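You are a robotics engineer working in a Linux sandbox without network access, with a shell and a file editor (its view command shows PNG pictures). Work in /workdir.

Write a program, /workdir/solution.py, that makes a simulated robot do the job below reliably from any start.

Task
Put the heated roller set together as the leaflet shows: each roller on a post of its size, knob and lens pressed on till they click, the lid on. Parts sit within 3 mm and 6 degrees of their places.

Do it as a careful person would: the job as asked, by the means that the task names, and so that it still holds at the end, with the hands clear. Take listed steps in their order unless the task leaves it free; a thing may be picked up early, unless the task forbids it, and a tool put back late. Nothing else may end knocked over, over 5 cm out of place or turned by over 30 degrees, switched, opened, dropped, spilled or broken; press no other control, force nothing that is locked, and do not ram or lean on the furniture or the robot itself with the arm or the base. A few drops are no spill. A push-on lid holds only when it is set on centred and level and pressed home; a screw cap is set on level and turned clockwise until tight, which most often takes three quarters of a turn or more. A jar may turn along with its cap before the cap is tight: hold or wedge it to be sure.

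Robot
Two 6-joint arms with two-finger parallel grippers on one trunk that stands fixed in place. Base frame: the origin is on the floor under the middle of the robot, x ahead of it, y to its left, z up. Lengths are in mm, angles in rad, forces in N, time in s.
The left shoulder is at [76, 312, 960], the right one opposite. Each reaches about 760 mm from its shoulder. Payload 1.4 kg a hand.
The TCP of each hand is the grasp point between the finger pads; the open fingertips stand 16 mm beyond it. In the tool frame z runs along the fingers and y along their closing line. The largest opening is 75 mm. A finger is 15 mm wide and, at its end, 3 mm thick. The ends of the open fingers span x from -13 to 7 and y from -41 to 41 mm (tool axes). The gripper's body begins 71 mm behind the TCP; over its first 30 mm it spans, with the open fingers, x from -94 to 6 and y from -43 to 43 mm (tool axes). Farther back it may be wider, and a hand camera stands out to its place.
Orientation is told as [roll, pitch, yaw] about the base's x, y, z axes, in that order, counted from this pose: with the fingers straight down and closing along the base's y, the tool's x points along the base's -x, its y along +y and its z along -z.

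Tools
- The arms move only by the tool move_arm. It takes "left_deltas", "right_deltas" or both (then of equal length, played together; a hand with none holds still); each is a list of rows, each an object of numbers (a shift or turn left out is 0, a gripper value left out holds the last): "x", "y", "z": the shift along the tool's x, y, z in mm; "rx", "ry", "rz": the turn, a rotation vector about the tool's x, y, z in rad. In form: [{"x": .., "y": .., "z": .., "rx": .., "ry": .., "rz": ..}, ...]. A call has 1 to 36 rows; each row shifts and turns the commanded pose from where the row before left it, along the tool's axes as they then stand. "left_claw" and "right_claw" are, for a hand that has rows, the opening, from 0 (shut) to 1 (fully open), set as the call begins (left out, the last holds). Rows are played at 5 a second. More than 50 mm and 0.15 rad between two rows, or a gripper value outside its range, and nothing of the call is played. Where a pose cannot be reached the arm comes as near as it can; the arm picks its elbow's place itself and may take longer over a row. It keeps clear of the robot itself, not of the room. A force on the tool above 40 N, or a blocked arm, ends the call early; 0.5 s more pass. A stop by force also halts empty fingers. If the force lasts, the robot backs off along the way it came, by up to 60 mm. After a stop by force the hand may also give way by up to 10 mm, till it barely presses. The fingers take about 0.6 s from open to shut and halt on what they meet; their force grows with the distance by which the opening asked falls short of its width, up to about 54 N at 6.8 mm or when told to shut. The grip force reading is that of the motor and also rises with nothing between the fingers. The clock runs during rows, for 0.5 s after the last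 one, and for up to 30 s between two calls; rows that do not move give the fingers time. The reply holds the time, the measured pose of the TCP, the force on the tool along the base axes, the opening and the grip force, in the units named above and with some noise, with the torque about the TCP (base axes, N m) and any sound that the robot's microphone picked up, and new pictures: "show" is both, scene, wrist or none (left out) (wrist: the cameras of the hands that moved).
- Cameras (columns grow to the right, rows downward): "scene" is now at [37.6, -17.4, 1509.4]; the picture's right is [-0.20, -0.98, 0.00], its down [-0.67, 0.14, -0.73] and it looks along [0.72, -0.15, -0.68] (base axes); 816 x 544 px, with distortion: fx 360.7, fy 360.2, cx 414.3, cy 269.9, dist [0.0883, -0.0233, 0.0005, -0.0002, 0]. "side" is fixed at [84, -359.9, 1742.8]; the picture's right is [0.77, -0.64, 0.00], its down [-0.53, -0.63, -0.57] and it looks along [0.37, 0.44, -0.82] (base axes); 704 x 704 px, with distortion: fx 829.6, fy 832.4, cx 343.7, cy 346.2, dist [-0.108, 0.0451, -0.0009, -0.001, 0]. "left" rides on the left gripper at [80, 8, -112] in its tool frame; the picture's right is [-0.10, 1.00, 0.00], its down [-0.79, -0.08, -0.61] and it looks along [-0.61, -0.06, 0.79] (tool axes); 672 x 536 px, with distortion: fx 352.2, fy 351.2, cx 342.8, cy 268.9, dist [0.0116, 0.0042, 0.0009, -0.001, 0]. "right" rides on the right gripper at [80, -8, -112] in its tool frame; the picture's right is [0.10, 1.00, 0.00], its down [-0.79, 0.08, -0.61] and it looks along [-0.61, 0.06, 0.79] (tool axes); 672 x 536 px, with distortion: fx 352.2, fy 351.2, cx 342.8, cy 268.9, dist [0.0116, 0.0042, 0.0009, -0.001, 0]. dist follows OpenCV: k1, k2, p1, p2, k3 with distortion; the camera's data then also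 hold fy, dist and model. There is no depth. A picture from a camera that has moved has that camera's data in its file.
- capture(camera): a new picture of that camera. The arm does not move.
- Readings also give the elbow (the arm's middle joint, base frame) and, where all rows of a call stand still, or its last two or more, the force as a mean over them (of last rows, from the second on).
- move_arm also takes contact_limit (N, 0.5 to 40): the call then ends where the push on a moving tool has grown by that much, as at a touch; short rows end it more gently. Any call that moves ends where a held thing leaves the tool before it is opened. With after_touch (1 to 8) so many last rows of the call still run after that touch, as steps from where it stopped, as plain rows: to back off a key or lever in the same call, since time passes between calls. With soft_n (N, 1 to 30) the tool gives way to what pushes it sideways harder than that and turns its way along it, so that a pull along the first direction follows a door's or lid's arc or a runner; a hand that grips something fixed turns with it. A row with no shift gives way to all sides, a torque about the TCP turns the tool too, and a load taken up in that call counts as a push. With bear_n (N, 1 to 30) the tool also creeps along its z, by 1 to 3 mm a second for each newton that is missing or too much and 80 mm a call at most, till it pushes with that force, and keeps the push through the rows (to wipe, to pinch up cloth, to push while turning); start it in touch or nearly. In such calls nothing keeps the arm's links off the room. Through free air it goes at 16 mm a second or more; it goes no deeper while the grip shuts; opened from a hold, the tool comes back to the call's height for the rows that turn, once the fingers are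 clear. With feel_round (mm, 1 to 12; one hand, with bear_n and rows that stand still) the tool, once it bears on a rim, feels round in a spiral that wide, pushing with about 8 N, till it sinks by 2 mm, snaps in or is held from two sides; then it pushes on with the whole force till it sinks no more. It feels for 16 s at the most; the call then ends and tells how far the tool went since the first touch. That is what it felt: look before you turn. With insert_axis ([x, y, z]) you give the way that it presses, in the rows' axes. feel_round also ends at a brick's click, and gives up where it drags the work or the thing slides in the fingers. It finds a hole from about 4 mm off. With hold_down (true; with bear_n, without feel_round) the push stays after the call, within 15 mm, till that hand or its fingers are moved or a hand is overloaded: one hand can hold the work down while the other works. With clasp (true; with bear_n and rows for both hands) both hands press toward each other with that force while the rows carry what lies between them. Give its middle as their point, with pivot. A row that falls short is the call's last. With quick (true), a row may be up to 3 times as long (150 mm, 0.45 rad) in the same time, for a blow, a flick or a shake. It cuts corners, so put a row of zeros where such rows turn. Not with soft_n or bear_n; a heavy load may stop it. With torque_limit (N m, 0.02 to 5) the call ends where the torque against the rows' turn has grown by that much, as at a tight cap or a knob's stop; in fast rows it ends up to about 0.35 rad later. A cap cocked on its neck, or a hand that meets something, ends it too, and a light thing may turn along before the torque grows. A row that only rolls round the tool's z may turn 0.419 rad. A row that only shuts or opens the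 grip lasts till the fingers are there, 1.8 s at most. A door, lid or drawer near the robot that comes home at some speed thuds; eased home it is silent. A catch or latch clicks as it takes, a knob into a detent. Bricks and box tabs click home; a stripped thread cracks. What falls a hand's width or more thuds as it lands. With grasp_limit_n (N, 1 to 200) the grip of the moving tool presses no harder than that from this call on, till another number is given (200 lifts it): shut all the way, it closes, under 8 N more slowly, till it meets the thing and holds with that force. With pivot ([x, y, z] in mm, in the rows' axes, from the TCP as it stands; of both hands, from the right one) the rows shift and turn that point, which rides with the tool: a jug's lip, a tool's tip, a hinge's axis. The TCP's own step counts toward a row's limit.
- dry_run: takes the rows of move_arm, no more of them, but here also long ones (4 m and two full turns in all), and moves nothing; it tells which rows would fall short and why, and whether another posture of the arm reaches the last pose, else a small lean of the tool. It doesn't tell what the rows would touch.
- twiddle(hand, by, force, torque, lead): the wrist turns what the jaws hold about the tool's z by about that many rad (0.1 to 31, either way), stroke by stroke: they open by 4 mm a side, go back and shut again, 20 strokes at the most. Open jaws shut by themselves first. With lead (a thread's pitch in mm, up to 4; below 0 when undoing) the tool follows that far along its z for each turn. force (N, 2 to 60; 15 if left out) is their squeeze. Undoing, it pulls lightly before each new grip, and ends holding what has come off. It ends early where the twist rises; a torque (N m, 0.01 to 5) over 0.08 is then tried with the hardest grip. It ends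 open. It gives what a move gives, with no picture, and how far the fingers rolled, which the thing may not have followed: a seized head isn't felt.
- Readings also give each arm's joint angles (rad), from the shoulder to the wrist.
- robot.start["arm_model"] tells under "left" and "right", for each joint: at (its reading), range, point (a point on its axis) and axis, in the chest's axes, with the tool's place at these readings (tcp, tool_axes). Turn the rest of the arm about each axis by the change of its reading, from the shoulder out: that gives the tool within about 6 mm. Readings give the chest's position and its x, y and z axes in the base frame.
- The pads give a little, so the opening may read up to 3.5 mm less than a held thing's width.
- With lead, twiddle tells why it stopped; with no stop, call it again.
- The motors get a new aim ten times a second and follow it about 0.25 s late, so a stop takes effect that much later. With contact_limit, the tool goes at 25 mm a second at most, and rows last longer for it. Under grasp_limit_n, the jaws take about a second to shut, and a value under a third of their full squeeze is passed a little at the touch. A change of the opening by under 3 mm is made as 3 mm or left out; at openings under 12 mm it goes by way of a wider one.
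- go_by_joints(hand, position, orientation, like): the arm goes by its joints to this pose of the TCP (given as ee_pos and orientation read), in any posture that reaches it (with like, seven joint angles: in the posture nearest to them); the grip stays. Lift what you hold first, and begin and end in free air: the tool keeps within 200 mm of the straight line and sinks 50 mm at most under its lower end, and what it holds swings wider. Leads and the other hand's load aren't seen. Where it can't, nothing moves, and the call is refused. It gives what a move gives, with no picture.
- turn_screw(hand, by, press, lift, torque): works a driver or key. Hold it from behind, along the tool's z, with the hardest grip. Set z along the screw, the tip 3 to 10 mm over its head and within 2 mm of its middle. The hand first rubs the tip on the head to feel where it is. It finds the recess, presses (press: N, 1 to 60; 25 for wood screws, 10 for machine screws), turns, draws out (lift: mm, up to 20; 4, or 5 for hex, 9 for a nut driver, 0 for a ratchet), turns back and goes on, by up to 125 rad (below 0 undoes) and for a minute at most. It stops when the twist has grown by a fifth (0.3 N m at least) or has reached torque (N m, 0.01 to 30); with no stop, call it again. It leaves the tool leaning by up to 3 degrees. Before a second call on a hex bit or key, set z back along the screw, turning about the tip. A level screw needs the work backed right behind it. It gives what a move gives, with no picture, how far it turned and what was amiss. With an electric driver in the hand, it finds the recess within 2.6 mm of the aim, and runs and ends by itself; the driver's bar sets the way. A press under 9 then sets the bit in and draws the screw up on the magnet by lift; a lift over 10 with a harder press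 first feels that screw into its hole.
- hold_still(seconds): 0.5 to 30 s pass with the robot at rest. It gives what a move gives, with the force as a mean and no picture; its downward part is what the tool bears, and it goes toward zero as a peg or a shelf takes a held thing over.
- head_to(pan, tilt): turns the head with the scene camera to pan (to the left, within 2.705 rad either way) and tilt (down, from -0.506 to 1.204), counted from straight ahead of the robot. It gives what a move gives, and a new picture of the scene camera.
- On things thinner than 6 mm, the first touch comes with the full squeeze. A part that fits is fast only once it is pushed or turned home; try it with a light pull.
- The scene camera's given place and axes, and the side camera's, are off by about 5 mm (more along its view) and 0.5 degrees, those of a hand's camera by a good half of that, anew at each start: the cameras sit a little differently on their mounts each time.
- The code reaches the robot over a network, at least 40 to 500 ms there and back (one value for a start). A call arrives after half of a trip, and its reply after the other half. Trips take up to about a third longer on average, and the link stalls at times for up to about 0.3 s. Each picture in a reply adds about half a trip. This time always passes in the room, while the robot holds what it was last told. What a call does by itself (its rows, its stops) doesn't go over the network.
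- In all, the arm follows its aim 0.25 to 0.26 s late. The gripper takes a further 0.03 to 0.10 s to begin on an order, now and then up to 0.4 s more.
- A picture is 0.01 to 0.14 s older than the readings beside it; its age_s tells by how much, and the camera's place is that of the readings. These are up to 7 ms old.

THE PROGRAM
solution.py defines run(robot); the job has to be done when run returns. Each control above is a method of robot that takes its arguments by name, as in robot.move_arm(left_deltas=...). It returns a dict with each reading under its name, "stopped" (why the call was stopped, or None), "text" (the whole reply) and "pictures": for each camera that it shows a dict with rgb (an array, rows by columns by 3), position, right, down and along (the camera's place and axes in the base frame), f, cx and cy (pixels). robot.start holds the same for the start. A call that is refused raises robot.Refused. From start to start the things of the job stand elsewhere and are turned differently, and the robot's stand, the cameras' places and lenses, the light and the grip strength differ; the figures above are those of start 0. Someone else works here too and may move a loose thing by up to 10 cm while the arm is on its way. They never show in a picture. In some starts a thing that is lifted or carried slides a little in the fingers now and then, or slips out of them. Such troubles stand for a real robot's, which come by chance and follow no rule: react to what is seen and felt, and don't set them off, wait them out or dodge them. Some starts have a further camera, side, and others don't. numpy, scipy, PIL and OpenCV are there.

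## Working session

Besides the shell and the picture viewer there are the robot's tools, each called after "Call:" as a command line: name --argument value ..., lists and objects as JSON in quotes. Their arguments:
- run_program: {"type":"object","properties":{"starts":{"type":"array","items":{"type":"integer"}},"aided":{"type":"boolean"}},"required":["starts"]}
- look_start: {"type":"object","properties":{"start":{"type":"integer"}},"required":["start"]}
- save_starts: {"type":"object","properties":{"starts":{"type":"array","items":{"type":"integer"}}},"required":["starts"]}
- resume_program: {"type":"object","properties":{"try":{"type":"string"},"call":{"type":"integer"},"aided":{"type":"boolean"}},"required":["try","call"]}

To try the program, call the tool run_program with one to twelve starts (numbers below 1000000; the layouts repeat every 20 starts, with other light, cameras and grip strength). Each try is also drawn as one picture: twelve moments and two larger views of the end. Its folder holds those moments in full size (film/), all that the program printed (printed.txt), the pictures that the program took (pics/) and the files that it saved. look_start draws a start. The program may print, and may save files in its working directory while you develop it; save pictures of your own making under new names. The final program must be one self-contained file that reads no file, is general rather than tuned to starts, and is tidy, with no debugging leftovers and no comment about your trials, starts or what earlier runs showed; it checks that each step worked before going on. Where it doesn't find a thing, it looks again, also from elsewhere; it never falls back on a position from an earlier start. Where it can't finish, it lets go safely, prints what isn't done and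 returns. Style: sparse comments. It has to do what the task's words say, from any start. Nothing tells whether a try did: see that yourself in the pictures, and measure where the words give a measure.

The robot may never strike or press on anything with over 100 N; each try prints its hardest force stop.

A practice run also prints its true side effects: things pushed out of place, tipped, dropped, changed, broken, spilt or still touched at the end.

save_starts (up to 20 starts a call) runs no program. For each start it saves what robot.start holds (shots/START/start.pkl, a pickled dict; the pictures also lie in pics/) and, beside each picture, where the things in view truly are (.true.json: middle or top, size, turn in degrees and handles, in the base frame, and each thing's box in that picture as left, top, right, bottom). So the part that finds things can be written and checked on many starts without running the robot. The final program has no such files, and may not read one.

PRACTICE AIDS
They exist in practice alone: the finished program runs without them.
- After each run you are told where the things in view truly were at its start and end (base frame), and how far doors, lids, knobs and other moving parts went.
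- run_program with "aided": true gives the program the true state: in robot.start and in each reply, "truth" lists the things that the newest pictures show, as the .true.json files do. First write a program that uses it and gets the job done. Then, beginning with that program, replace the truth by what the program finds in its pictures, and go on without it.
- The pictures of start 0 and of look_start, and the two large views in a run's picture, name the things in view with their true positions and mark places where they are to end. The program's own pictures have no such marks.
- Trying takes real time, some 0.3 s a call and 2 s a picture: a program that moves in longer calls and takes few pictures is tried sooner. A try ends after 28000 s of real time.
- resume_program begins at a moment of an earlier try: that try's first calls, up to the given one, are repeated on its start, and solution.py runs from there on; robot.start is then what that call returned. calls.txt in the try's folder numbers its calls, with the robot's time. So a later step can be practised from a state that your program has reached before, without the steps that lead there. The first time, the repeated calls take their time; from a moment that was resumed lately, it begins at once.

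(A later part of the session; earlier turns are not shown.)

```bash
cd /workdir; cat dev/final.sh; cat dev/mk.sh; wc -l src/*.py; cat dev/drop.py; cat /tmp/e6.py
```

```text
#!/bin/sh
cd /workdir
python3 - <<'P'
import glob,re
t='\n\n\n'.join(''.join(l for l in open(f) if not l.rstrip().endswith('#dev')).strip('\n') for f in sorted(glob.glob('src/[a-y]_*.py')))+'\n'
assert '\n\n\n\n' not in t
open('solution.py','w').write(t)
for i,l in enumerate(t.split('\n'),1):
    if len(l)>120 or l!=l.rstrip(): print(i,len(l),l)
P
python3 -m py_compile solution.py; wc solution.py; md5sum solution.py
#!/bin/sh
cd /workdir; cat src/[a-y]_*.py $1 src/z_dev.py > solution.py; python3 -m py_compile solution.py
  107 src/a_base.py
  155 src/b_arm.py
  138 src/c_shapes.py
  180 src/d_view.py
  162 src/e_world.py
  320 src/f_bench.py
  256 src/g_moves.py
  401 src/h_job.py
   54 src/z_dev.py
 1773 total


_travel, _DROPPED, _finish = Mover.travel, set(), Job.finish
DROP = (0, 3, 4, 6, 7)
def _dropping(self, hand, goal, **options):
    part = hand.load
    if part and part not in _DROPPED and self.parts.index(part) in DROP:
        _DROPPED.add(part)
        g = np.random.default_rng(int(abs(self.robot.start['left_ee_pos'][0]) * 10) + self.parts.index(part))
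        h = g.uniform(20, 70); a = g.uniform(0, 2 * np.pi); t = g.uniform(10, 35) * DEG * (1 if part.round else .2)
        self.rise(hand, h)
        c = part.at + UP * part.height / 2
        hand.move(pose(c, turn(vec(np.cos(a), np.sin(a), 0) * t)) @ pose(-c) @ hand.reading)
        print('DROP', part.name, round(h), round(a / DEG), round(t / DEG))
        try: hand.grip(part.wide)
        finally:
            print('  landed', [(x['centre'], x['tilt'], x['yaw']) for x in self.robot.last.get('truth', []) if part.name.split()[-1] == x['name'].split()[-1] and x['name'][:3] in (part.name[:3], 'hea', 'lam', 'rol')])
    return _travel(self, hand, goal, **options)
Mover.travel = _dropping
def _going_on(self, part):
    try: _finish(self, part)
    except Trouble as t:
        print('GAVE UP', t)
        self.free_hands()
Job.finish = _going_on
exec(open('dev/ed.py').read())
sub('e_world.py','''    def put(self, frame''','''    def drag(self, frame, shift):
        """Takes in that a frame has made some share of this shift."""
        own = np.r_[shift @ frame.pose[:3, :3], 0, 0, 0]
        frame.T = frame.T @ pose(own[:3] / 2)
        self.cov[frame.slot, frame.slot] += np.outer(own, own) / 4

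    def put(self, frame''')
sub('h_job.py','''        print('    grasp miss', hand.tool.at - goal()[:3, 3])  #dev
        if norm(hand.tool.at - goal()[:3, 3]) > 7:
''','''        reached = hand.tool.at
        print('    grasp miss', reached - goal()[:3, 3])  #dev
        if norm(reached - goal()[:3, 3]) > 7:
''')
sub('h_job.py','''        self.world.loosen(part, spread((1.2, 1.2, .3), 1))
''','''        self.world.drag(part, hand.tool.at - reached)
        self.world.loosen(part, spread((1.2, 1.2, .3), 1))
''')
sub('h_job.py','''        fallen = self.failures and apart(part.pose, self.seat(part))[0] > 14
        if part.clicks and fallen and self.mistaken(part, view):
''','''        if part.clicks and (self.failures or part.offered) and not self.at_seat(part) and self.mistaken(part, view):
''')
sub('h_job.py','''    def in_place(self, part):''','''    def at_seat(self, part):
        return apart(part.pose, self.seat(part))[0] < 14

    def in_place(self, part):''')
sub('h_job.py','''        """One step towards having the part in its place."""
        if not part.known:
            return self.search(part)
        if self.in_place(part):
            return self.press(part)
''','''        """One step towards having the part in its place. How a part leans that sits askew in its seat can't
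        be told, so it is put down on the table first, where it comes to stand or lie."""
        if not part.known:
            return self.search(part)
        if self.in_place(part) and self.presses < 3:
            self.presses += 1
            return self.press(part)
        askew, self.presses = part.round and self.at_seat(part), 0
''')
sub('h_job.py','''        self.pick(hand, part, lambda T: self.hold(part, T, lean, here), part.width, part.wide)
        if hand.load and spot is None:
''','''        hold = lambda T: shifted(self.hold(part, T, lean, here), UP * 2 * askew)
        self.pick(hand, part, hold, part.width, part.wide)
        if hand.load and askew:
            self.put_aside(hand)
        elif hand.load and spot is None:
''')
sub('h_job.py','''        self.failures, self.way = [], (None, 0)
''','''        self.failures, self.way, self.presses = [], (None, 0), 0
''')
sub('h_job.py','for _ in range(26):','for _ in range(40):')
sub('h_job.py','if len(self.failures) > 6:','if len(self.failures) > 8:')
sub('f_bench.py','self.failures, self.way, self.taken = [], (None, 0), None','self.failures, self.way, self.presses, self.taken = [], (None, 0), 0, None')
```

```bash
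cd /workdir; cat src/h_job.py
```

```text
class Job(Planner):
    def survey(self):
        """Finds the heater, then the parts beside it, and lets each hand see how it truly lies."""
        if not any(self.find_heater(self.visit(hand, T)) for hand, T in self.lookouts()):
            raise Trouble('the heater was not found')
        for count, (hand, T) in enumerate(self.lookouts(), 1):
            view = self.visit(hand, T)
            for part in self.parts if self.sees(self.heater) else ():
                if not part.known:
                    self.find(part, view)
            if count >= 2 and all(part.known for part in self.parts):
                break
        self.footprints = np.vstack([place(thing.pose, thing.solids[0].corners) for thing in self.obstacles()])[:, :2]
        print('found', [(part.name[:3], part.at.round().tolist()) for part in self.parts if part.known], self.heater.at)  #dev

    def search(self, part):
        """Looks for a part from one place after another, till a second view bears out the first."""
        foot = vec(*part.at[:2], self.table.at[2] + DECK * (part.parent is self.heater))
        for hand, T in self.lookouts(part, foot):
            view = self.visit(hand, T)
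            if self.sees(part, .5):
                break
            if not part.known or part in self.world.missing():
                part.known = False
                self.find(part, view, fallen=True)
        if not part.known:
            raise Trouble(f'the {part.name} was not found')

    def confirm(self, part, view, planned):
        """Makes sure that a part still stands where the plan has it."""
        if not self.sees(part):
            part.known = False
            self.find(part, view)
        if not part.known or apart(part.pose, planned)[0] > 15:
            raise Trouble(f'the {part.name} is not where it was')

    def pick(self, hand, part, hold, span, opening):
        """Takes a part where it is span wide; hold gives the tool's pose from the part's. Leaves it if it lies
        otherwise than planned."""
        planned = part.pose
        goal = lambda z=0: shifted(hold(part.pose), UP * z)
        twist = None if part.spins(planned) else lambda: half_turn(heading(goal()) - heading(hand.tool.pose))
        over = place(planned, part.skin)[:, 2].max() + 24 - goal()[2, 3]
        self.park(self.other(hand))
        high = next((z for z in (22, 40, 60) if self.gaps(hand, goal(over + z), opening, part).min() > 9), 80)
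        for z in sorted({high, 22}, reverse=True):  # close to other things, the first look is from above them
            self.travel(hand, goal(over + z), **hand.claw(opening))
            view = self.look(hand)
        print('    high', high) if high > 22 else 0  #dev
        if part.clicks and (self.failures or part.offered) and not self.at_seat(part) and self.mistaken(part, view):
            return
        self.confirm(part, view, planned)
        if self.gaps(hand, goal(), opening, part).min() < -2:
            raise Trouble(f'something is in the way of the {part.name}')
        hand.move(hand.aim(goal(over)), step=10)
        self.confirm(part, self.look(hand), planned)
        self.align(hand, hand, hand.tool, lambda: goal(over)[:3, 3], min((opening - span) / 2.5 + .1, 6), twist)
        hand.move(hand.aim(goal()), step=8)
        self.close_in(hand, hand.tool, lambda: goal()[:3, 3], min(.8 + part.height / 40, 2), twist)
        reached = hand.tool.at
        print('    grasp miss', reached - goal()[:3, 3])  #dev
        if norm(reached - goal()[:3, 3]) > 7:
            raise Trouble(f'the fingers do not get round the {part.name}')
        hand.grip(0)
        hand.span, self.taken = span, (part.pose, heading(hand.tool.pose))
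        print('    opening', hand.opening)  #dev
        if not hand.grips():
            hand.grip(opening)
            raise Trouble(f'the {part.name} is not in the grip')
        self.world.drag(part, hand.tool.at - reached)
        self.world.loosen(part, spread((1.2, 1.2, .3), 1))
        self.look(hand)
        self.world.attach(part, hand.tool)
        self.world.loosen(part, spread(.3, .5))
        hand.load = part

    def carry_pose(self, hand, T, azimuth):
        """The tool's pose at which its load is at T."""
        part = hand.load
        R = T[:3, :3] @ part.T[:3, :3].T
        spin = azimuth - heading(R)
        if not lies(T):
            R = turn(UP * (spin if part.round else spin - half_turn(spin))) @ R
        return pose(T[:3, 3] - R @ part.T[:3, 3], R)

    def approach(self, hand, azimuth):
        """Brings the load over its seat. While the heater is bare, only its ring marks tell where it is, so
        the hand first looks from so far back that they show."""
        part, ahead = hand.load, turn(UP * azimuth)
        over = lambda: self.carry_pose(hand, shifted(self.seat(part), UP * (part.stops[0] + 16)), azimuth)
        if self.assembly() == [self.heater]:
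            for k in range(7):
                T = pose(over()[:3, 3] - ahead[:, 0] * 20 * k, turn(ahead[:, 1] * 4 * DEG * k) @ over()[:3, :3])
                if unit(place(inv(T @ hand.camera.T), self.seat(part)[:3, 3]))[2] > np.cos(28 * DEG):
                    break
            print('    back', k)  #dev
            self.travel(hand, T)
            self.look(hand)
        self.travel(hand, over())

    def touch_down(self, hand, T, azimuth):
        """Tells whether the load has come to rest at T."""
        hand.move(hand.aim(self.carry_pose(hand, shifted(T, -4 * UP), azimuth)), step=6, learn=False)
        hand.push(-5 * UP)
        off = hand.load.at - T[:3, 3]
        print('    down', off, hand.load.pose[:2, 2] * 57, hand.force)  #dev
        return norm(off[:2]) < 5.5 and off[2] < 3.3

    def threaded(self, hand, T, azimuth):
        """Lets a roller down a little way first, so that it bears only lightly if it has missed its post."""
        hand.move(hand.aim(self.carry_pose(hand, shifted(T, UP * (POST - 15)), azimuth)), step=6, learn=False)
        off = hand.load.at - T[:3, 3]
        print('    threaded', off)  #dev
        return norm(off[:2]) < 6 and off[2] < POST - 6

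    def line_up(self, hand, eye, T, azimuth):
        """Brings the load to T, just over an edge, and dips it past that edge."""
        part = hand.load
        for z in (6, 0) if part.at[2] > T()[2, 3] + 10 else (0,):
            hand.move(hand.aim(self.carry_pose(hand, shifted(T(), UP * z), azimuth)), step=8)
        self.close_in(hand, part, lambda: T()[:3, 3], 2.5, self.twist(part))
        self.look(eye)
        count, share = self.world.tally(self.assembly())
        if count >= 14 and share < .25:
            raise Trouble('the heater is not where it was')
        self.align(hand, eye, part, lambda: T()[:3, 3], part.play, self.twist(part))
        hand.nudge(part.at, T()[:3, 3] - UP * 8 - part.at)
        aside = (T()[:3, 3] - part.at) * (1, 1, 0)
        print('    dipped', part.at - T()[:3, 3])  #dev
        if norm(aside) > 1.3 * part.play:
            hand.nudge(part.at, aside)

    def insert(self, hand, eye, azimuth):
        """Lowers the load into its seat; anew and a little nearer or farther if it comes to rest on an edge."""
        part, stops = hand.load, hand.load.stops
        for ahead in (0, 0, 1.5, -1.5, 3, -3):
            at = lambda z: shifted(self.seat(part), turn(UP * azimuth) @ (ahead, 0, z))
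            for z in stops:
                self.line_up(hand, eye, lambda: at(z), azimuth)
            stops = stops[-1:]
            if stops[0] < POST or self.threaded(hand, at(0), azimuth):
                down = self.touch_down(hand, self.seat(part), azimuth)
                if down if part.round else self.centre(hand, eye):
                    return
            hand.relax()
            self.rise(hand, max(at(stops[0])[2, 3] - part.at[2], 0))
            self.world.loosen(part, spread(.7, 1.5))
            if self.assembly() == [self.heater]:
                self.approach(hand, azimuth)
        raise Trouble(f'the {part.name} does not go in')

    def twist(self, part):
        return None if part.round else lambda: half_turn(heading(self.heater.pose) - heading(part.pose))

    def centre(self, hand, eye):
        """The rim leaves the lid some room, so it is lifted a little, lined up and set down again. If it seems
        to lie below the deck, it is seen too far off, and its seat is taken to lie as far off."""
        lid = hand.load
        corners = lid.solids[0].corners[lid.solids[0].corners[:, 2] < .1]
        for within in (1.3, 1.3, 1.7, 2):
            self.look(eye)
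            print('    corners', place(inv(self.seat(lid)) @ lid.pose, corners)[:, 2].max())  #dev
            if place(inv(self.seat(lid)) @ lid.pose, corners)[:, 2].max() > RIM - 1.5:
                break
            foot, camera = place(inv(self.heater.pose), vec(lid.at, eye.camera.at))
            lid.seat = LID_SEAT + (foot - camera) * np.clip(foot[2] - DECK - .3, -2.5, 0) / (foot - camera)[2]
            if self.seated(lid, within):
                return True
            hand.relax()
            self.align(hand, eye, lid, lambda: place(self.seat(lid), UP * 3), 1, self.twist(lid))
            hand.nudge(lid.at, place(self.seat(lid), -3 * UP) - lid.at)
        return False

    def watch(self, eye, point):
        """The lid blinds the hand that holds it, so the other one looks on."""
        for aside in (10, 0, -10):
            T = self.vantage(eye, point + UP * 45, 400, 32 * DEG, aside * DEG * -eye.outward, 12 * DEG)
            if T is not None:
                return self.travel(eye, T, **eye.claw(75))
        raise Trouble('the heater cannot be watched')

    def open_up(self, hand, part):
        """Takes the push off, and opens the fingers as far as there is room."""
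        hand.relax()
        hand.load = None
        openings = np.minimum(hand.span + vec(22, 17, 12, 7), 75)
        hand.grip(next((o for o in openings if self.gaps(hand, hand.tool.pose, o, part).min() > 2), openings[-1]))

    def rock(self, hand, ahead):
        """Bears on a part till it clicks. A part that tips takes the tool along, and is rocked back upright."""
        hand.push(-5 * UP)
        print('    press', 5, hand.force, hand.snapped, hand.tool.at - self.origin)  #dev
        touch = hand.tool.at
        hand.push(-17 * UP - ahead)
        print('    press', 17, hand.force, hand.snapped, hand.tool.at - self.origin)  #dev
        back = unit((touch - 1.9 * ahead - hand.tool.at) * (1, 1, 0))  # less what the arm itself gives
        for down, along, aside in ((20, 3, 0), (20, 5, 0), (22, 2, 3), (22, 2, -3)):
            if hand.snapped or norm(hand.tool.at - touch) > 11:
                return
            hand.push(along * back + aside * np.cross(UP, back) - down * UP - ahead)
            print('    press', down, hand.force, hand.snapped, hand.tool.at - self.origin)  #dev

    def press(self, part):
        """Presses a part home with the shut fingertips, which come down on a slant."""
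        ways = [(cost + 3 * lean, lean, azimuth, hand) for hand in self.hands
                for lean, (cost, azimuth) in zip(LEANS, self.holds(hand, part, shifted(part.pose, UP * 10), 0))]
        cost, lean, azimuth, hand = min(ways, key=lambda way: way[0])
        if cost == np.inf:
            raise Trouble(f'no hand can press the {part.name}')
        self.way = hand, lean
        print('plan press', hand.side, lean / DEG, azimuth / DEG)  #dev
        R, ahead = tool_axes(lean, azimuth), turn(UP * azimuth)
        slant = ahead @ (.3, 0, 1)
        goal = lambda z: pose(part.at + UP * part.height + slant * z - R @ (5, 0, 16), R)
        self.park(self.other(hand))
        self.travel(hand, goal(25), **hand.claw(0))
        self.look(hand)
        hand.move(hand.aim(goal(8)), step=8)
        self.close_in(hand, hand.tool, lambda: goal(8)[:3, 3], 2.5)
        self.look(hand)
        self.align(hand, hand, hand.tool, lambda: goal(8)[:3, 3], 1.2)
        for z in (0, -3):
            hand.nudge(hand.tool.at, slant * min(goal(z)[2, 3] - hand.tool.at[2], 0))
        self.origin = goal(0)[:3, 3]  #dev
        self.rock(hand, ahead[:, 0])
        hand.relax()
        self.rise(hand, 35)
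        self.world.loosen(part, spread(1, 2))
        self.check(hand, part)
        if not hand.snapped:
            raise Trouble(f'the {part.name} has not clicked')

    def seated(self, part, within=2.4):
        """The seats of the round parts leave them no room to lie aside, so only the lid has to be centred.
        The knob and the lens are too small to be measured closely; their click tells the rest."""
        T = inv(self.seat(part)) @ part.pose
        off = T[:3, 3]
        print('    seated?', off, T[:2, 2] * 57, round(half_turn(heading(T)) / DEG, 1), self.world.seen.get(part))  #dev
        centred = norm(off[:2]) < 4 if part.round else norm(off[:2]) < within and abs(half_turn(heading(T))) < 3 * DEG
        high, tilt = (3.6, 8) if part.clicks else (2.7, 5)
        return centred and abs(off[2]) < high and T[2, 2] > np.cos(tilt * DEG)

    def pass_on(self, hand, part, spot, azimuth):
        """Puts the load down on the table."""
        world, spot = self.world, inv(self.table.pose) @ spot
        self.park(self.other(hand))
        self.travel(hand, self.carry_pose(hand, shifted(self.table.pose @ spot, UP * 18), azimuth))
        self.look(hand)
        self.touch_down(hand, self.table.pose @ spot, azimuth)
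        self.open_up(hand, part)
        world.attach(part, self.table)
        world.loosen(part, spread(1, 3))
        if not stance(spot):
            flat = upright(part.T[:3, 3] * (1, 1, 0), heading(part.T))
            world.tell(part, self.table, flat, spread((99, 99, .3), (.1, .1, 99)))
        self.rise(hand, 40)
        self.look(hand)

    def fit_in(self, hand, part, azimuth):
        world, eye = self.world, hand
        self.approach(hand, azimuth)
        if not part.round:
            eye = self.other(hand)
            self.watch(eye, self.seat(part)[:3, 3])
        self.look(eye)
        self.insert(hand, eye, azimuth)
        self.open_up(hand, part)
        world.attach(part, self.heater)
        world.loosen(part, spread(1.5, 2))
        world.loosen(self.heater, spread((.7, .7, 0), UP * .3))
        part.offered = True
        self.rise(hand, 40)
        self.check(eye, part)

    def check(self, eye, part):
        """A part that isn't seen in its seat has to be looked for."""
        view = self.look(eye)
        if not (self.sees(part, .5) and self.seated(part)):
            part.known = False
            self.find(part, view)

    def at_seat(self, part):
        return apart(part.pose, self.seat(part))[0] < 14

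    def in_place(self, part):
        return part.known and part.parent is self.heater and self.seated(part)

    def advance(self, part):
        """One step towards having the part in its place. How a part leans that sits askew in its seat can't
        be told, so it is put down on the table first, where it comes to stand or lie."""
        if not part.known:
            return self.search(part)
        if self.in_place(part) and self.presses < 3:
            self.presses += 1
            return self.press(part)
        askew, self.presses = part.round and self.at_seat(part), 0
        leg = self.plan(part)
        if leg is None:
            return self.rescue(part)
        lean, here, there, hand, spot = leg
        self.way = hand, lean
        if stance(part.pose) == 2:  # its axes are turned to suit the way it will be laid down
            spin = pose(R=turn(UP * (heading(part.pose) - here - np.pi)))
            self.world.put(part, part.parent, part.T @ spin, part.doubt(part.T))
        hold = lambda T: shifted(self.hold(part, T, lean, here), UP * 2 * askew)
        self.pick(hand, part, hold, part.width, part.wide)
        if hand.load and askew:
            self.put_aside(hand)
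        elif hand.load and spot is None:
            self.fit_in(hand, part, there)
        elif hand.load:
            self.pass_on(hand, part, spot, there)

    def rescue(self, part):
        hand, G, span = self.tight_hold(part)
        print('plan rescue', hand.side, span, numbers(part.pose @ G))  #dev
        self.pick(hand, part, lambda T: T @ G, span, span + 9)
        if hand.load:
            self.put_aside(hand)

    def put_aside(self, hand):
        """Puts the load on a free place, standing if the grip allows; else back where it was taken."""
        part = hand.load
        for places, room in ((self.spots(part, hand), 9), (self.spots(part, hand, room=12), 3),
                             (self.beds(part, hand), 3), (self.beds(part, hand, hand), 3)):
            for T in places:
                goal = self.carry_pose(hand, T, heading(T))
                gaps = self.gaps(hand, goal, min(hand.span + 12, 75))
                if gaps[0] > -2 and gaps[1:].min() > room and hand.bend(hand.aim(goal)):
                    return self.pass_on(hand, part, T, heading(T))
        self.pass_on(hand, part, *self.taken)

    def free_hands(self):
        """Puts down what a hand still holds, and lifts the hands clear."""
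        for hand in self.hands:
            if hand.load:
                self.put_aside(hand)
            elif self.table.at[2] and self.gaps(hand, hand.tool.pose, hand.opening).min() < 15:
                self.rise(hand, 45)

    def recover(self, part):
        """Clears the hands and looks at the heater, and for other parts that were missed in a picture.
        Every other time the part itself is looked for afresh."""
        self.free_hands()
        for other in self.parts:
            if other.missed and other is not part and not other.done:
                other.missed = False
                self.search(other)
        if part.known:
            self.visit(*next(self.lookouts(part, self.seat(part)[:3, 3])))
            part.known = len(self.failures) % 2 == 1 and part not in self.world.missing()

    def finish(self, part):
        self.failures, self.way, self.presses = [], (None, 0), 0
        self.left.snapped = self.right.snapped = False
        step = self.advance
        for _ in range(40):
            try:
                step(part)
                step = self.advance
            except Trouble as trouble:
                if len(self.failures) > 8:
                    raise
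                print(f'Trying again: {trouble}.')
                self.failures.append(self.way)
                step = self.recover
                continue
            if self.in_place(part) and (not part.clicks or self.left.snapped or self.right.snapped):
                doubt = spread((.6 * part.play, .6 * part.play, .4), (.5, .5, 99))
                self.world.tell(part, self.heater, upright(part.seat, heading(part.T)), doubt)
                part.done = True
                return
        raise Trouble(f'the {part.name} could not be put in its place')

    def crowding(self, part):
        others = [thing for thing in self.obstacles(part) if thing.parent is self.table]
        return sum(1 / norm(part.at - thing.at) for thing in others) if part.known else np.inf

    def assemble(self):
        """Of two rollers of a size, the one with more room round it goes first."""
        self.survey()
        for name, seat in [(part.name, part.seat) for part in self.parts]:
            part = min((part for part in self.parts if part.name == name and not part.done), key=self.crowding)
            part.seat = seat
            self.finish(part)


def run(robot):
    job = Job(robot)
    try:
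        job.assemble()
    except Exception as trouble:  # whatever it was, the hands still have to let go
        print(f'Stopped: {trouble}.')
    try:
        job.free_hands()
        for hand in job.hands:
            job.park(hand)
    except (Trouble, robot.Refused) as trouble:
        print(f'The hands could not be cleared: {trouble}.')
    left = [part.name for part in job.parts if not part.done]
    print('Not done: ' + ', '.join(left) + '.' if left else 'The roller set is put together.')
```

```bash
cd /workdir; cat src/g_moves.py src/z_dev.py
```

```text
class Mover(Bench):
    """Looking, and moving a hand without touching anything. Poses here are the true ones."""

    def look(self, hand):
        for _ in range(3):  # a picture is a little older than its readings, so the hand has to be at rest
            before, reply = hand.reading, hand.play([], 1, show='wrist')
            if apart(before, hand.reading)[0] < 4:
                break
        for each in self.hands:
            each.read(reply)
            each.drift()
        view = View(reply['pictures'][hand.side], hand.camera)
        if self.heater.known:
            self.take_in(view)
            self.notice(view)
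            dev_look(self, hand, view, reply)  #dev
        return view

    def notice(self, view):
        """Finds anew what has been moved on the table, if the rest of the picture fits."""
        gone = [part for part in self.world.missing() if part in self.parts and part.parent is self.table]
        count, share = self.world.tally([thing for thing in self.obstacles() if thing not in gone])
        for part in gone:
            before = part.at  #dev
            part.missed = not (count > 40 and share > .6 and self.find(part, view))
            print('     notice', part.name, part.at - before, part.missed)  #dev

    def sees(self, thing, least=.35):
        count, share = self.world.tally([thing])
        return count * share >= 8 and share >= least

    def gaps(self, hand, T, opening, but=None):
        """The room between the hand at T and the table, and each thing on it."""
        points = place(T, hand.points(opening))
        gaps = [self.gap(points, [thing]).min() for thing in self.obstacles(but)]
        return vec(points[:, 2].min() - self.table.at[2] + 3, *gaps)

    def hidden(self, hand, T, part, foot):
        """How far other parts reach into the sight of a part at foot, for the hand at T."""
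        line = np.linspace(place(T, hand.camera.T[:3, 3]), foot + UP * 10, 25)
        others = [thing for thing in self.obstacles(part) if thing is not self.heater]
        return max(part.half[0] - self.gap(line, others).min(), 0) * part.round

    def safe_height(self, hand, goal):
        """How high the tool has to pass on its way to the goal."""
        points = hand.points(hand.opening)
        if hand.load:
            points = np.vstack([points, place(hand.load.T, hand.load.skin)])
        first, height = hand.tool.pose, -np.inf
        boxes = [place(thing.pose, solid.corners) for thing in self.obstacles() for solid in thing.solids]
        boxes = [(box.min(0) - 15, box.max(0) + 15) for box in boxes]
        for share in np.linspace(0, 1, int(apart(first, goal)[0] / 25) + 3):
            T = between(first, goal, share)
            cloud = place(T, points)
            for low, high in boxes:
                over = ((cloud[:, :2] > low[:2]) & (cloud[:, :2] < high[:2])).all(1)
                if over.any():
                    height = max(height, T[2, 3] + high[2] + 3 - cloud[over, 2].min())
        return height

    def halfway(self, hand, goal):
        """A plain posture on the way to the goal; with a load, one over the table."""
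        point = min(hand.tool.at, goal[:3, 3], key=lambda point: norm(point - hand.pivots[1]))
        ways = (pose((*point[:2], self.table.at[2] + 160), tool_axes(lean * DEG, hand.bearing(point)))
                for lean in (10, 25, 40) if hand.load)
        return next((T for T in ways if hand.bend(hand.aim(T)) > .8), hand.home)

    def travel(self, hand, goal, **options):
        """Up, across and down; in two legs if the hand has to turn far."""
        far = goal is not hand.home and apart(hand.tool.pose, goal)[1] > 85 * DEG
        for end in ([self.halfway(hand, goal)] if far else []) + [goal]:
            height = self.safe_height(hand, end)
            ways = [shifted(T, UP * (height - T[2, 3])) for T in (hand.tool.pose, end) if T[2, 3] < height - 1]
            hand.move(*[hand.aim(T) for T in (*ways, end)], **options)

    def rise(self, hand, height):
        hand.move(shifted(hand.reading, UP * height), step=10)

    def other(self, hand):
        return self.hands[hand is self.left]

    def park(self, hand):
        if apart(hand.tool.pose, hand.home)[0] > 60:
            self.travel(hand, hand.home)

    def vantage(self, hand, point, distance, slope, aside, clear=4 * DEG):
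        """The tool's pose from which its camera sees the point so far clear of the fingers; None if out of reach."""
        azimuth = hand.bearing(point) + aside
        R = tool_axes(max(58 * DEG + clear - slope, 0), azimuth)
        for far in distance + np.arange(0, 130, 20):
            eye = point - far * vec(np.cos(slope) * np.cos(azimuth), np.cos(slope) * np.sin(azimuth), -np.sin(slope))
            T = pose(eye - R @ hand.camera.T[:3, 3], R)
            if hand.bend(hand.aim(T)) > .8 and self.gaps(hand, T, 75).min() > 25 and T[2, 3] > self.table.at[2] + 125:
                return T

    def lookouts(self, part=None, foot=None):
        """Hands and poses to look from: first those with the best sight of a part's place, then all over the bench."""
        if part and self.within_reach(foot):
            views = [(hand, self.vantage(hand, foot + UP * 25, 270, slope * DEG, aside * DEG))
                     for slope, aside in ((45, 0), (45, 25), (45, -25), (35, 0), (35, 40), (35, -40))
                     for hand in sorted(self.hands, key=lambda hand: norm(hand.pivots[1] - foot))]
            views = [view for view in views if view[1] is not None]
            yield from sorted(views, key=lambda view: self.hidden(*view, part, foot))[:4]
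        for x, y, lean, azimuth in ((370, 130, 24, -12), (270, 130, 0, -12), (350, 400, 24, 20), (450, 130, 35, -25)):
            for hand in self.hands:
                yield hand, pose((x, y * hand.outward, 1010), tool_axes(lean * DEG, azimuth * DEG * hand.outward))

    def visit(self, hand, T):
        self.park(self.other(hand))
        self.travel(hand, T, **hand.claw(75))
        return self.look(hand)

    def close_in(self, hand, frame, goal, within, twist=None):
        """Brings a frame that rides with the hand to its goal, going by the readings."""
        for step in range(5):
            miss, angle = goal() - frame.at, twist and twist()
            miss[2] *= abs(miss[2]) > 1.5 * within + .5
            if max(norm(miss), 90 * abs(angle or 0)) < within or norm(miss) > 6 and step > 2:
                break
            if norm(miss) > 6:
                hand.move(upright(frame.at + miss, angle or 0) @ pose(-frame.at) @ hand.reading, step=8)
            else:
                hand.nudge(frame.at, miss, angle)

    def align(self, hand, eye, frame, goal, within, twist=None):
        """Looks and corrects till a frame that rides with the hand stands over its goal."""
        for left in range(5, -1, -1):
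            miss = goal() - frame.at
            print('    align', -miss, twist and round(twist() / DEG, 1))  #dev
            if max(norm(miss[:2]), 90 * abs(twist()) if twist else 0) < within * (1 if left > 2 else 1.7):
                return
            if left:
                self.close_in(hand, frame, goal, within * .8, twist)
                self.look(eye)
        raise Trouble(f'the {hand.side} hand could not be lined up')


# How a hand may lean against a part's axis. With the first ones the part can stand, with the others it has fallen.
LEANS = np.r_[16:61:4, 75, 90, 105, 120, 132, -48, -60, -75, -90, -105, -120, -130] * DEG
STANDING = abs(LEANS - 38 * DEG) < 25 * DEG
HANDLING = 2.5  # what it costs to take a part up once more


class Planner(Mover):
    """Chooses the hand for a part and how it leans. A part keeps its lean in the hand from start to end."""

    def tilt(self, T, lean):
        return lean - np.sign(lean) * np.pi / 2 * stance(T)

    def around(self, part, T, height, R):
        """The tool's pose with the axes R and the pads round the part at T, so far up its axis."""
        depth = max(part.grip[1], (19 - part.half[0]) * lies(T))
        return pose(place(T, UP * height) - R[:, 2] * depth, R)

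    def hold(self, part, T, lean, azimuth):
        R = tool_axes(self.tilt(T, lean), azimuth if part.spins(T) else azimuth + half_turn(heading(T) - azimuth))
        return self.around(part, T, part.grip[0] if lean in LEANS[STANDING] else part.height / 2, R)

    def asides(self, part, T, lean, straight):
        """How far aside from the straight way a hand may come to the part at T."""
        if lies(T):
            return [2 * half_turn((heading(T) + np.pi * (lean < 0) - straight) / 2)] * int(abs(lean) > 45 * DEG)
        if abs(self.tilt(T, lean) - 38 * DEG) > 25 * DEG:
            return []
        if part.round:
            return vec(0, 10, -10, 20, -20, 30, -30, 45, -45, 60, -60) * DEG
        return [half_turn(heading(T) - straight)]

    def cost(self, hand, part, T, goal, opening):
        """What speaks against a hold: a stretched arm, and things close to the hand or in its camera's way."""
        bend = min(hand.bend(hand.aim(shifted(goal, UP * z))) for z in (0, max(part.stops[0], 50)))
        gaps = self.gaps(hand, goal, opening, part) if bend else np.zeros(1)
        if gaps.min() <= 0:
            return np.inf
        hidden = self.hidden(hand, shifted(goal, UP * part.stops[0]), part, T[:3, 3])
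        return 3 * max(.95 - bend, 0) + .04 * (np.maximum(8 - gaps, 0) ** 2).sum() + .1 * hidden

    def holds(self, hand, part, T, opening):
        """For each lean: what the best hold on the part at T costs, and its azimuth."""
        straight = hand.bearing(T[:3, 3])
        table = np.full((len(LEANS), 2), np.inf)
        for row, lean in zip(table, LEANS):
            for aside in self.asides(part, T, lean, straight):
                goal = self.hold(part, T, lean, straight + aside)
                if abs(aside) >= row[0] or aside == 0 and not hand.bend(hand.aim(goal)):
                    break
                cost = abs(aside) + self.cost(hand, part, T, goal, opening)
                if cost < row[0]:
                    row[:] = cost, straight + aside
        table[:, 0] += 2 * (self.tilt(T, LEANS) - 24 * DEG) ** 2
        if not part.round:  # fingers that lie too flat get no firm hold on the lid's handle
            table[LEANS > 54 * DEG, 0] += 3 * HANDLING
        for failed, lean in self.failures:
            table[:, 0] += .6 * (failed is hand) * (abs(LEANS - lean) < 6 * DEG)
        return table

    def tight_hold(self, part):
        """The best hold by its sides or its ends on a part that lies in a tight place, with the fingers hardly
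        wider than it: the hand, its pose in the part's axes, and the width between the pads."""
        T, ways = part.pose, []
        for hand, quarter, tilt, share in itertools.product(self.hands, range(4), range(-30, 46, 15), (.5, .25, .75)):
            if lies(T) and (share == .5 or part.height > 30 and quarter % 2 == 0):
                span = part.height if quarter % 2 else part.width
                goal = self.around(part, T, share * part.height, tool_axes(tilt * DEG, heading(T) + quarter * 90 * DEG))
                cost = self.cost(hand, part, T, goal, span + 9) + abs(share - .5) + abs(tilt - 20) / 60
                ways.append((cost + self.random.uniform(0, .2 * len(self.failures)), hand, inv(T) @ goal, span))
        cost, *way = min(ways, key=lambda way: way[0], default=[np.inf])
        if cost == np.inf:
            raise Trouble(f'no hand can take the {part.name} to its place')
        return way

    def spots(self, part, *hands, nearer=0, room=24):
        """Free places on the table, among those where things have stood or so much nearer; the roomy and handy
        ones first."""
        hull = ConvexHull(np.vstack([self.footprints, self.footprints - (nearer, 0)]))
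        points = grid(400, 15) + (*self.footprints.mean(0), self.table.at[2])
        points = points[(points[:, :2] @ hull.equations[:, :2].T + hull.equations[:, 2]).max(1) < -12 - nearer / 4]
        foot = part.skin[part.skin[:, 2] < 3] + UP * 10
        points = sorted(points, key=lambda point: sum(norm(point - hand.pivots[1]) ** 2 for hand in hands))
        for least, most in ((35, np.inf), (room, 35)) if part.round else ((15, np.inf),):
            for point in points:
                T = upright(point, np.mean([hand.bearing(point) for hand in (hands[0], *hands)]))
                if least < self.gap(place(T, foot), self.obstacles(part)).min() <= most:
                    yield T

    def beds(self, part, *hands):
        """Places to lay a fallen part on: crosswise before one hand, which can then raise it, or in line for both."""
        for spot in itertools.islice(self.spots(part, *hands, nearer=55), 0, 12 * part.round, 5):
            for aside in (0, 180) if hands[1:] else (-105, -90, 90, 105):
                yield spot @ pose(R=turn(UP * aside * DEG)) @ part.on_side

    def plan(self, part):
        """The first leg of the best way to the seat: the lean, the azimuths at both ends, the hand, and the
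        spot if the leg ends on the table. None if there is no way."""
        places = [part.pose, self.seat(part)]
        holds = lambda T, opening=part.wide: [self.holds(hand, part, T, opening) for hand in self.hands]
        table = np.array([holds(places[0]), holds(places[1], min(part.width + 7, 75))])
        taker = self.hands[table[1, :, :, 0].min(1).argmin()]
        giver = self.hands[table[0, :, :, 0][:, STANDING].min(1).argmin()]
        stages = [[], itertools.islice(self.spots(part, taker, giver), 0, 18, 3)]
        if stance(part.pose) and table[0].min() < np.inf:
            stages += [self.beds(part, *hands) for hands in ([self.left], [self.right], self.hands)]
        for stage, spots in enumerate(stages):
            for spot in spots:
                places, table = places + [spot], np.vstack([table, [holds(spot)]])
            legs = table[:, None, ..., 0] + table[..., 0] + HANDLING
            rest = np.where(np.arange(len(places)) == 1, 0, np.inf)
            for _ in range(4):
                rest = np.minimum(rest, (legs.min((2, 3)) + rest).min(1))
            if rest[0] < (np.inf if stage else table[:2, ..., 0].min((1, 2)).sum() + 2 * HANDLING):
                break
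        else:
            return None
        end, k, lean = np.unravel_index((legs[0] + rest[:, None, None]).argmin(), legs[0].shape)
        print('plan', part.name, self.hands[k].side, round(rest[0], 1), vec(LEANS[lean], *table[[0, end], k, lean, 1]) / DEG, end > 1 and (places[end][:3, 3], round(heading(places[end]) / DEG)))  #dev
        return LEANS[lean], *table[[0, end], k, lean, 1], self.hands[k], places[end] if end > 1 else None




import pickle as _pk, time as _tm, traceback as _tb, builtins as _bi
_out = open('log.txt', 'w')
def print(*a):
    _bi.print(*a, file=_out, flush=True)
    if not str(a[0]).startswith(('  ', 'plan', 'found')): _bi.print(*a)
class _Log:
    def __init__(s, robot):
        s._r = robot; s.start = robot.start; s.Refused = robot.Refused; s.calls = []; s.truth = {}
        s._f = open('calls.pkl', 'wb'); s._put(('start', {}, robot.start))
    def _put(s, x):
        r = dict(x[2]); pics = {}
        for k, p in r.get('pictures', {}).items():
            pics[k] = dict(p, rgb=cv2.imencode('.png', p['rgb'])[1])
        r['pictures'] = pics; _pk.dump((x[0], x[1], r), s._f); s._f.flush()
    def __getattr__(s, n):
        def f(**k):
            r = getattr(s._r, n)(**k); s.calls.append(n); s._put((n, k, r)); s.last = r
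            if r.get('stopped'): print('   #%d STOPPED' % len(s.calls), r['stopped'][:150])
            if r.get('heard'): print('   #%d heard' % len(s.calls), r['heard'])
            return r
        return f
_run = run
def run(robot):
    np.set_printoptions(precision=1, suppress=True, linewidth=200)
    t = _tm.time(); r = _Log(robot)
    try: _run(r)
    except Exception: print(_tb.format_exc())
    print('calls', len(r.calls), 'clock', r.last['clock'], 'real', round(_tm.time() - t), 'cpu', round(_tm.process_time()))


def dev_look(B,H,v,reply):
    n=len(B.robot.calls);rgb=reply['pictures'][H.side if H else 'scene']['rgb']
    im=np.ascontiguousarray(rgb[:,:,::-1]);im=cv2.resize(im,None,fx=1.5,fy=1.5,interpolation=cv2.INTER_CUBIC)
    sk=B.unseen(v);e=Edges(v,[t for t in B.world.things() if t not in sk],sk)
    if len(e.points):
        o,s=v.seek(e,np.full(len(e.points),2.5))
        for u,oo,ss in zip(e.pixels,o,s):cv2.circle(im,tuple(((u+.5)*1.5-.5).round().astype(int).tolist()),1,(0,255,0) if ss>.1 and abs(oo)<1.2 else (0,0,255),-1)
    cv2.imwrite('o%03d.jpg'%n,im)
    F=B.world.frames
    with open('states.pkl','ab') as f:_pk.dump((n,H.side if H else 'scene',[(fr.name,fr.known,fr.pose,F.index(fr.parent) if fr.parent else -1,fr.T,fr.base) for fr in F],B.world.cov.astype('f4'),[h.load and F.index(h.load) for h in B.hands]),f)
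    tr='';T=reply.get('truth') or []
    he=[t for t in T if 'heater' in t['name']]
    if he:B.robot.truth['h']=he[0]
    he=B.robot.truth.get('h')
    for h in B.hands:
        c=[t for t in T if h.load and h.load.name.split()[-1]==t['name'].split()[-1]]
        if c and he:
            p=place(inv(B.heater.pose)@h.load.pose,UP*h.load.height/2);p=place(upright(vec(*he['centre'][:2],748),half_turn((he['yaw']+90)*DEG)),p)
            t=min(c,key=lambda t:norm(p-t['centre']));tr=f" | err {p-t['centre']} tilt {t['tilt']}/{np.arccos(min(1,h.load.pose[2,2]))/DEG:.1f}"
    print('    look #%d'%n,H.side[0] if H else 's',numbers(inv(H.reading)@H.tool.pose)*np.r_[1,1,1,57,57,57],H.tool.T[:3,3],' '.join(f'{t.name[:3]}:{c}/{s:.1f}' for t,(c,s) in B.world.seen.items() if t.name)+tr)
```

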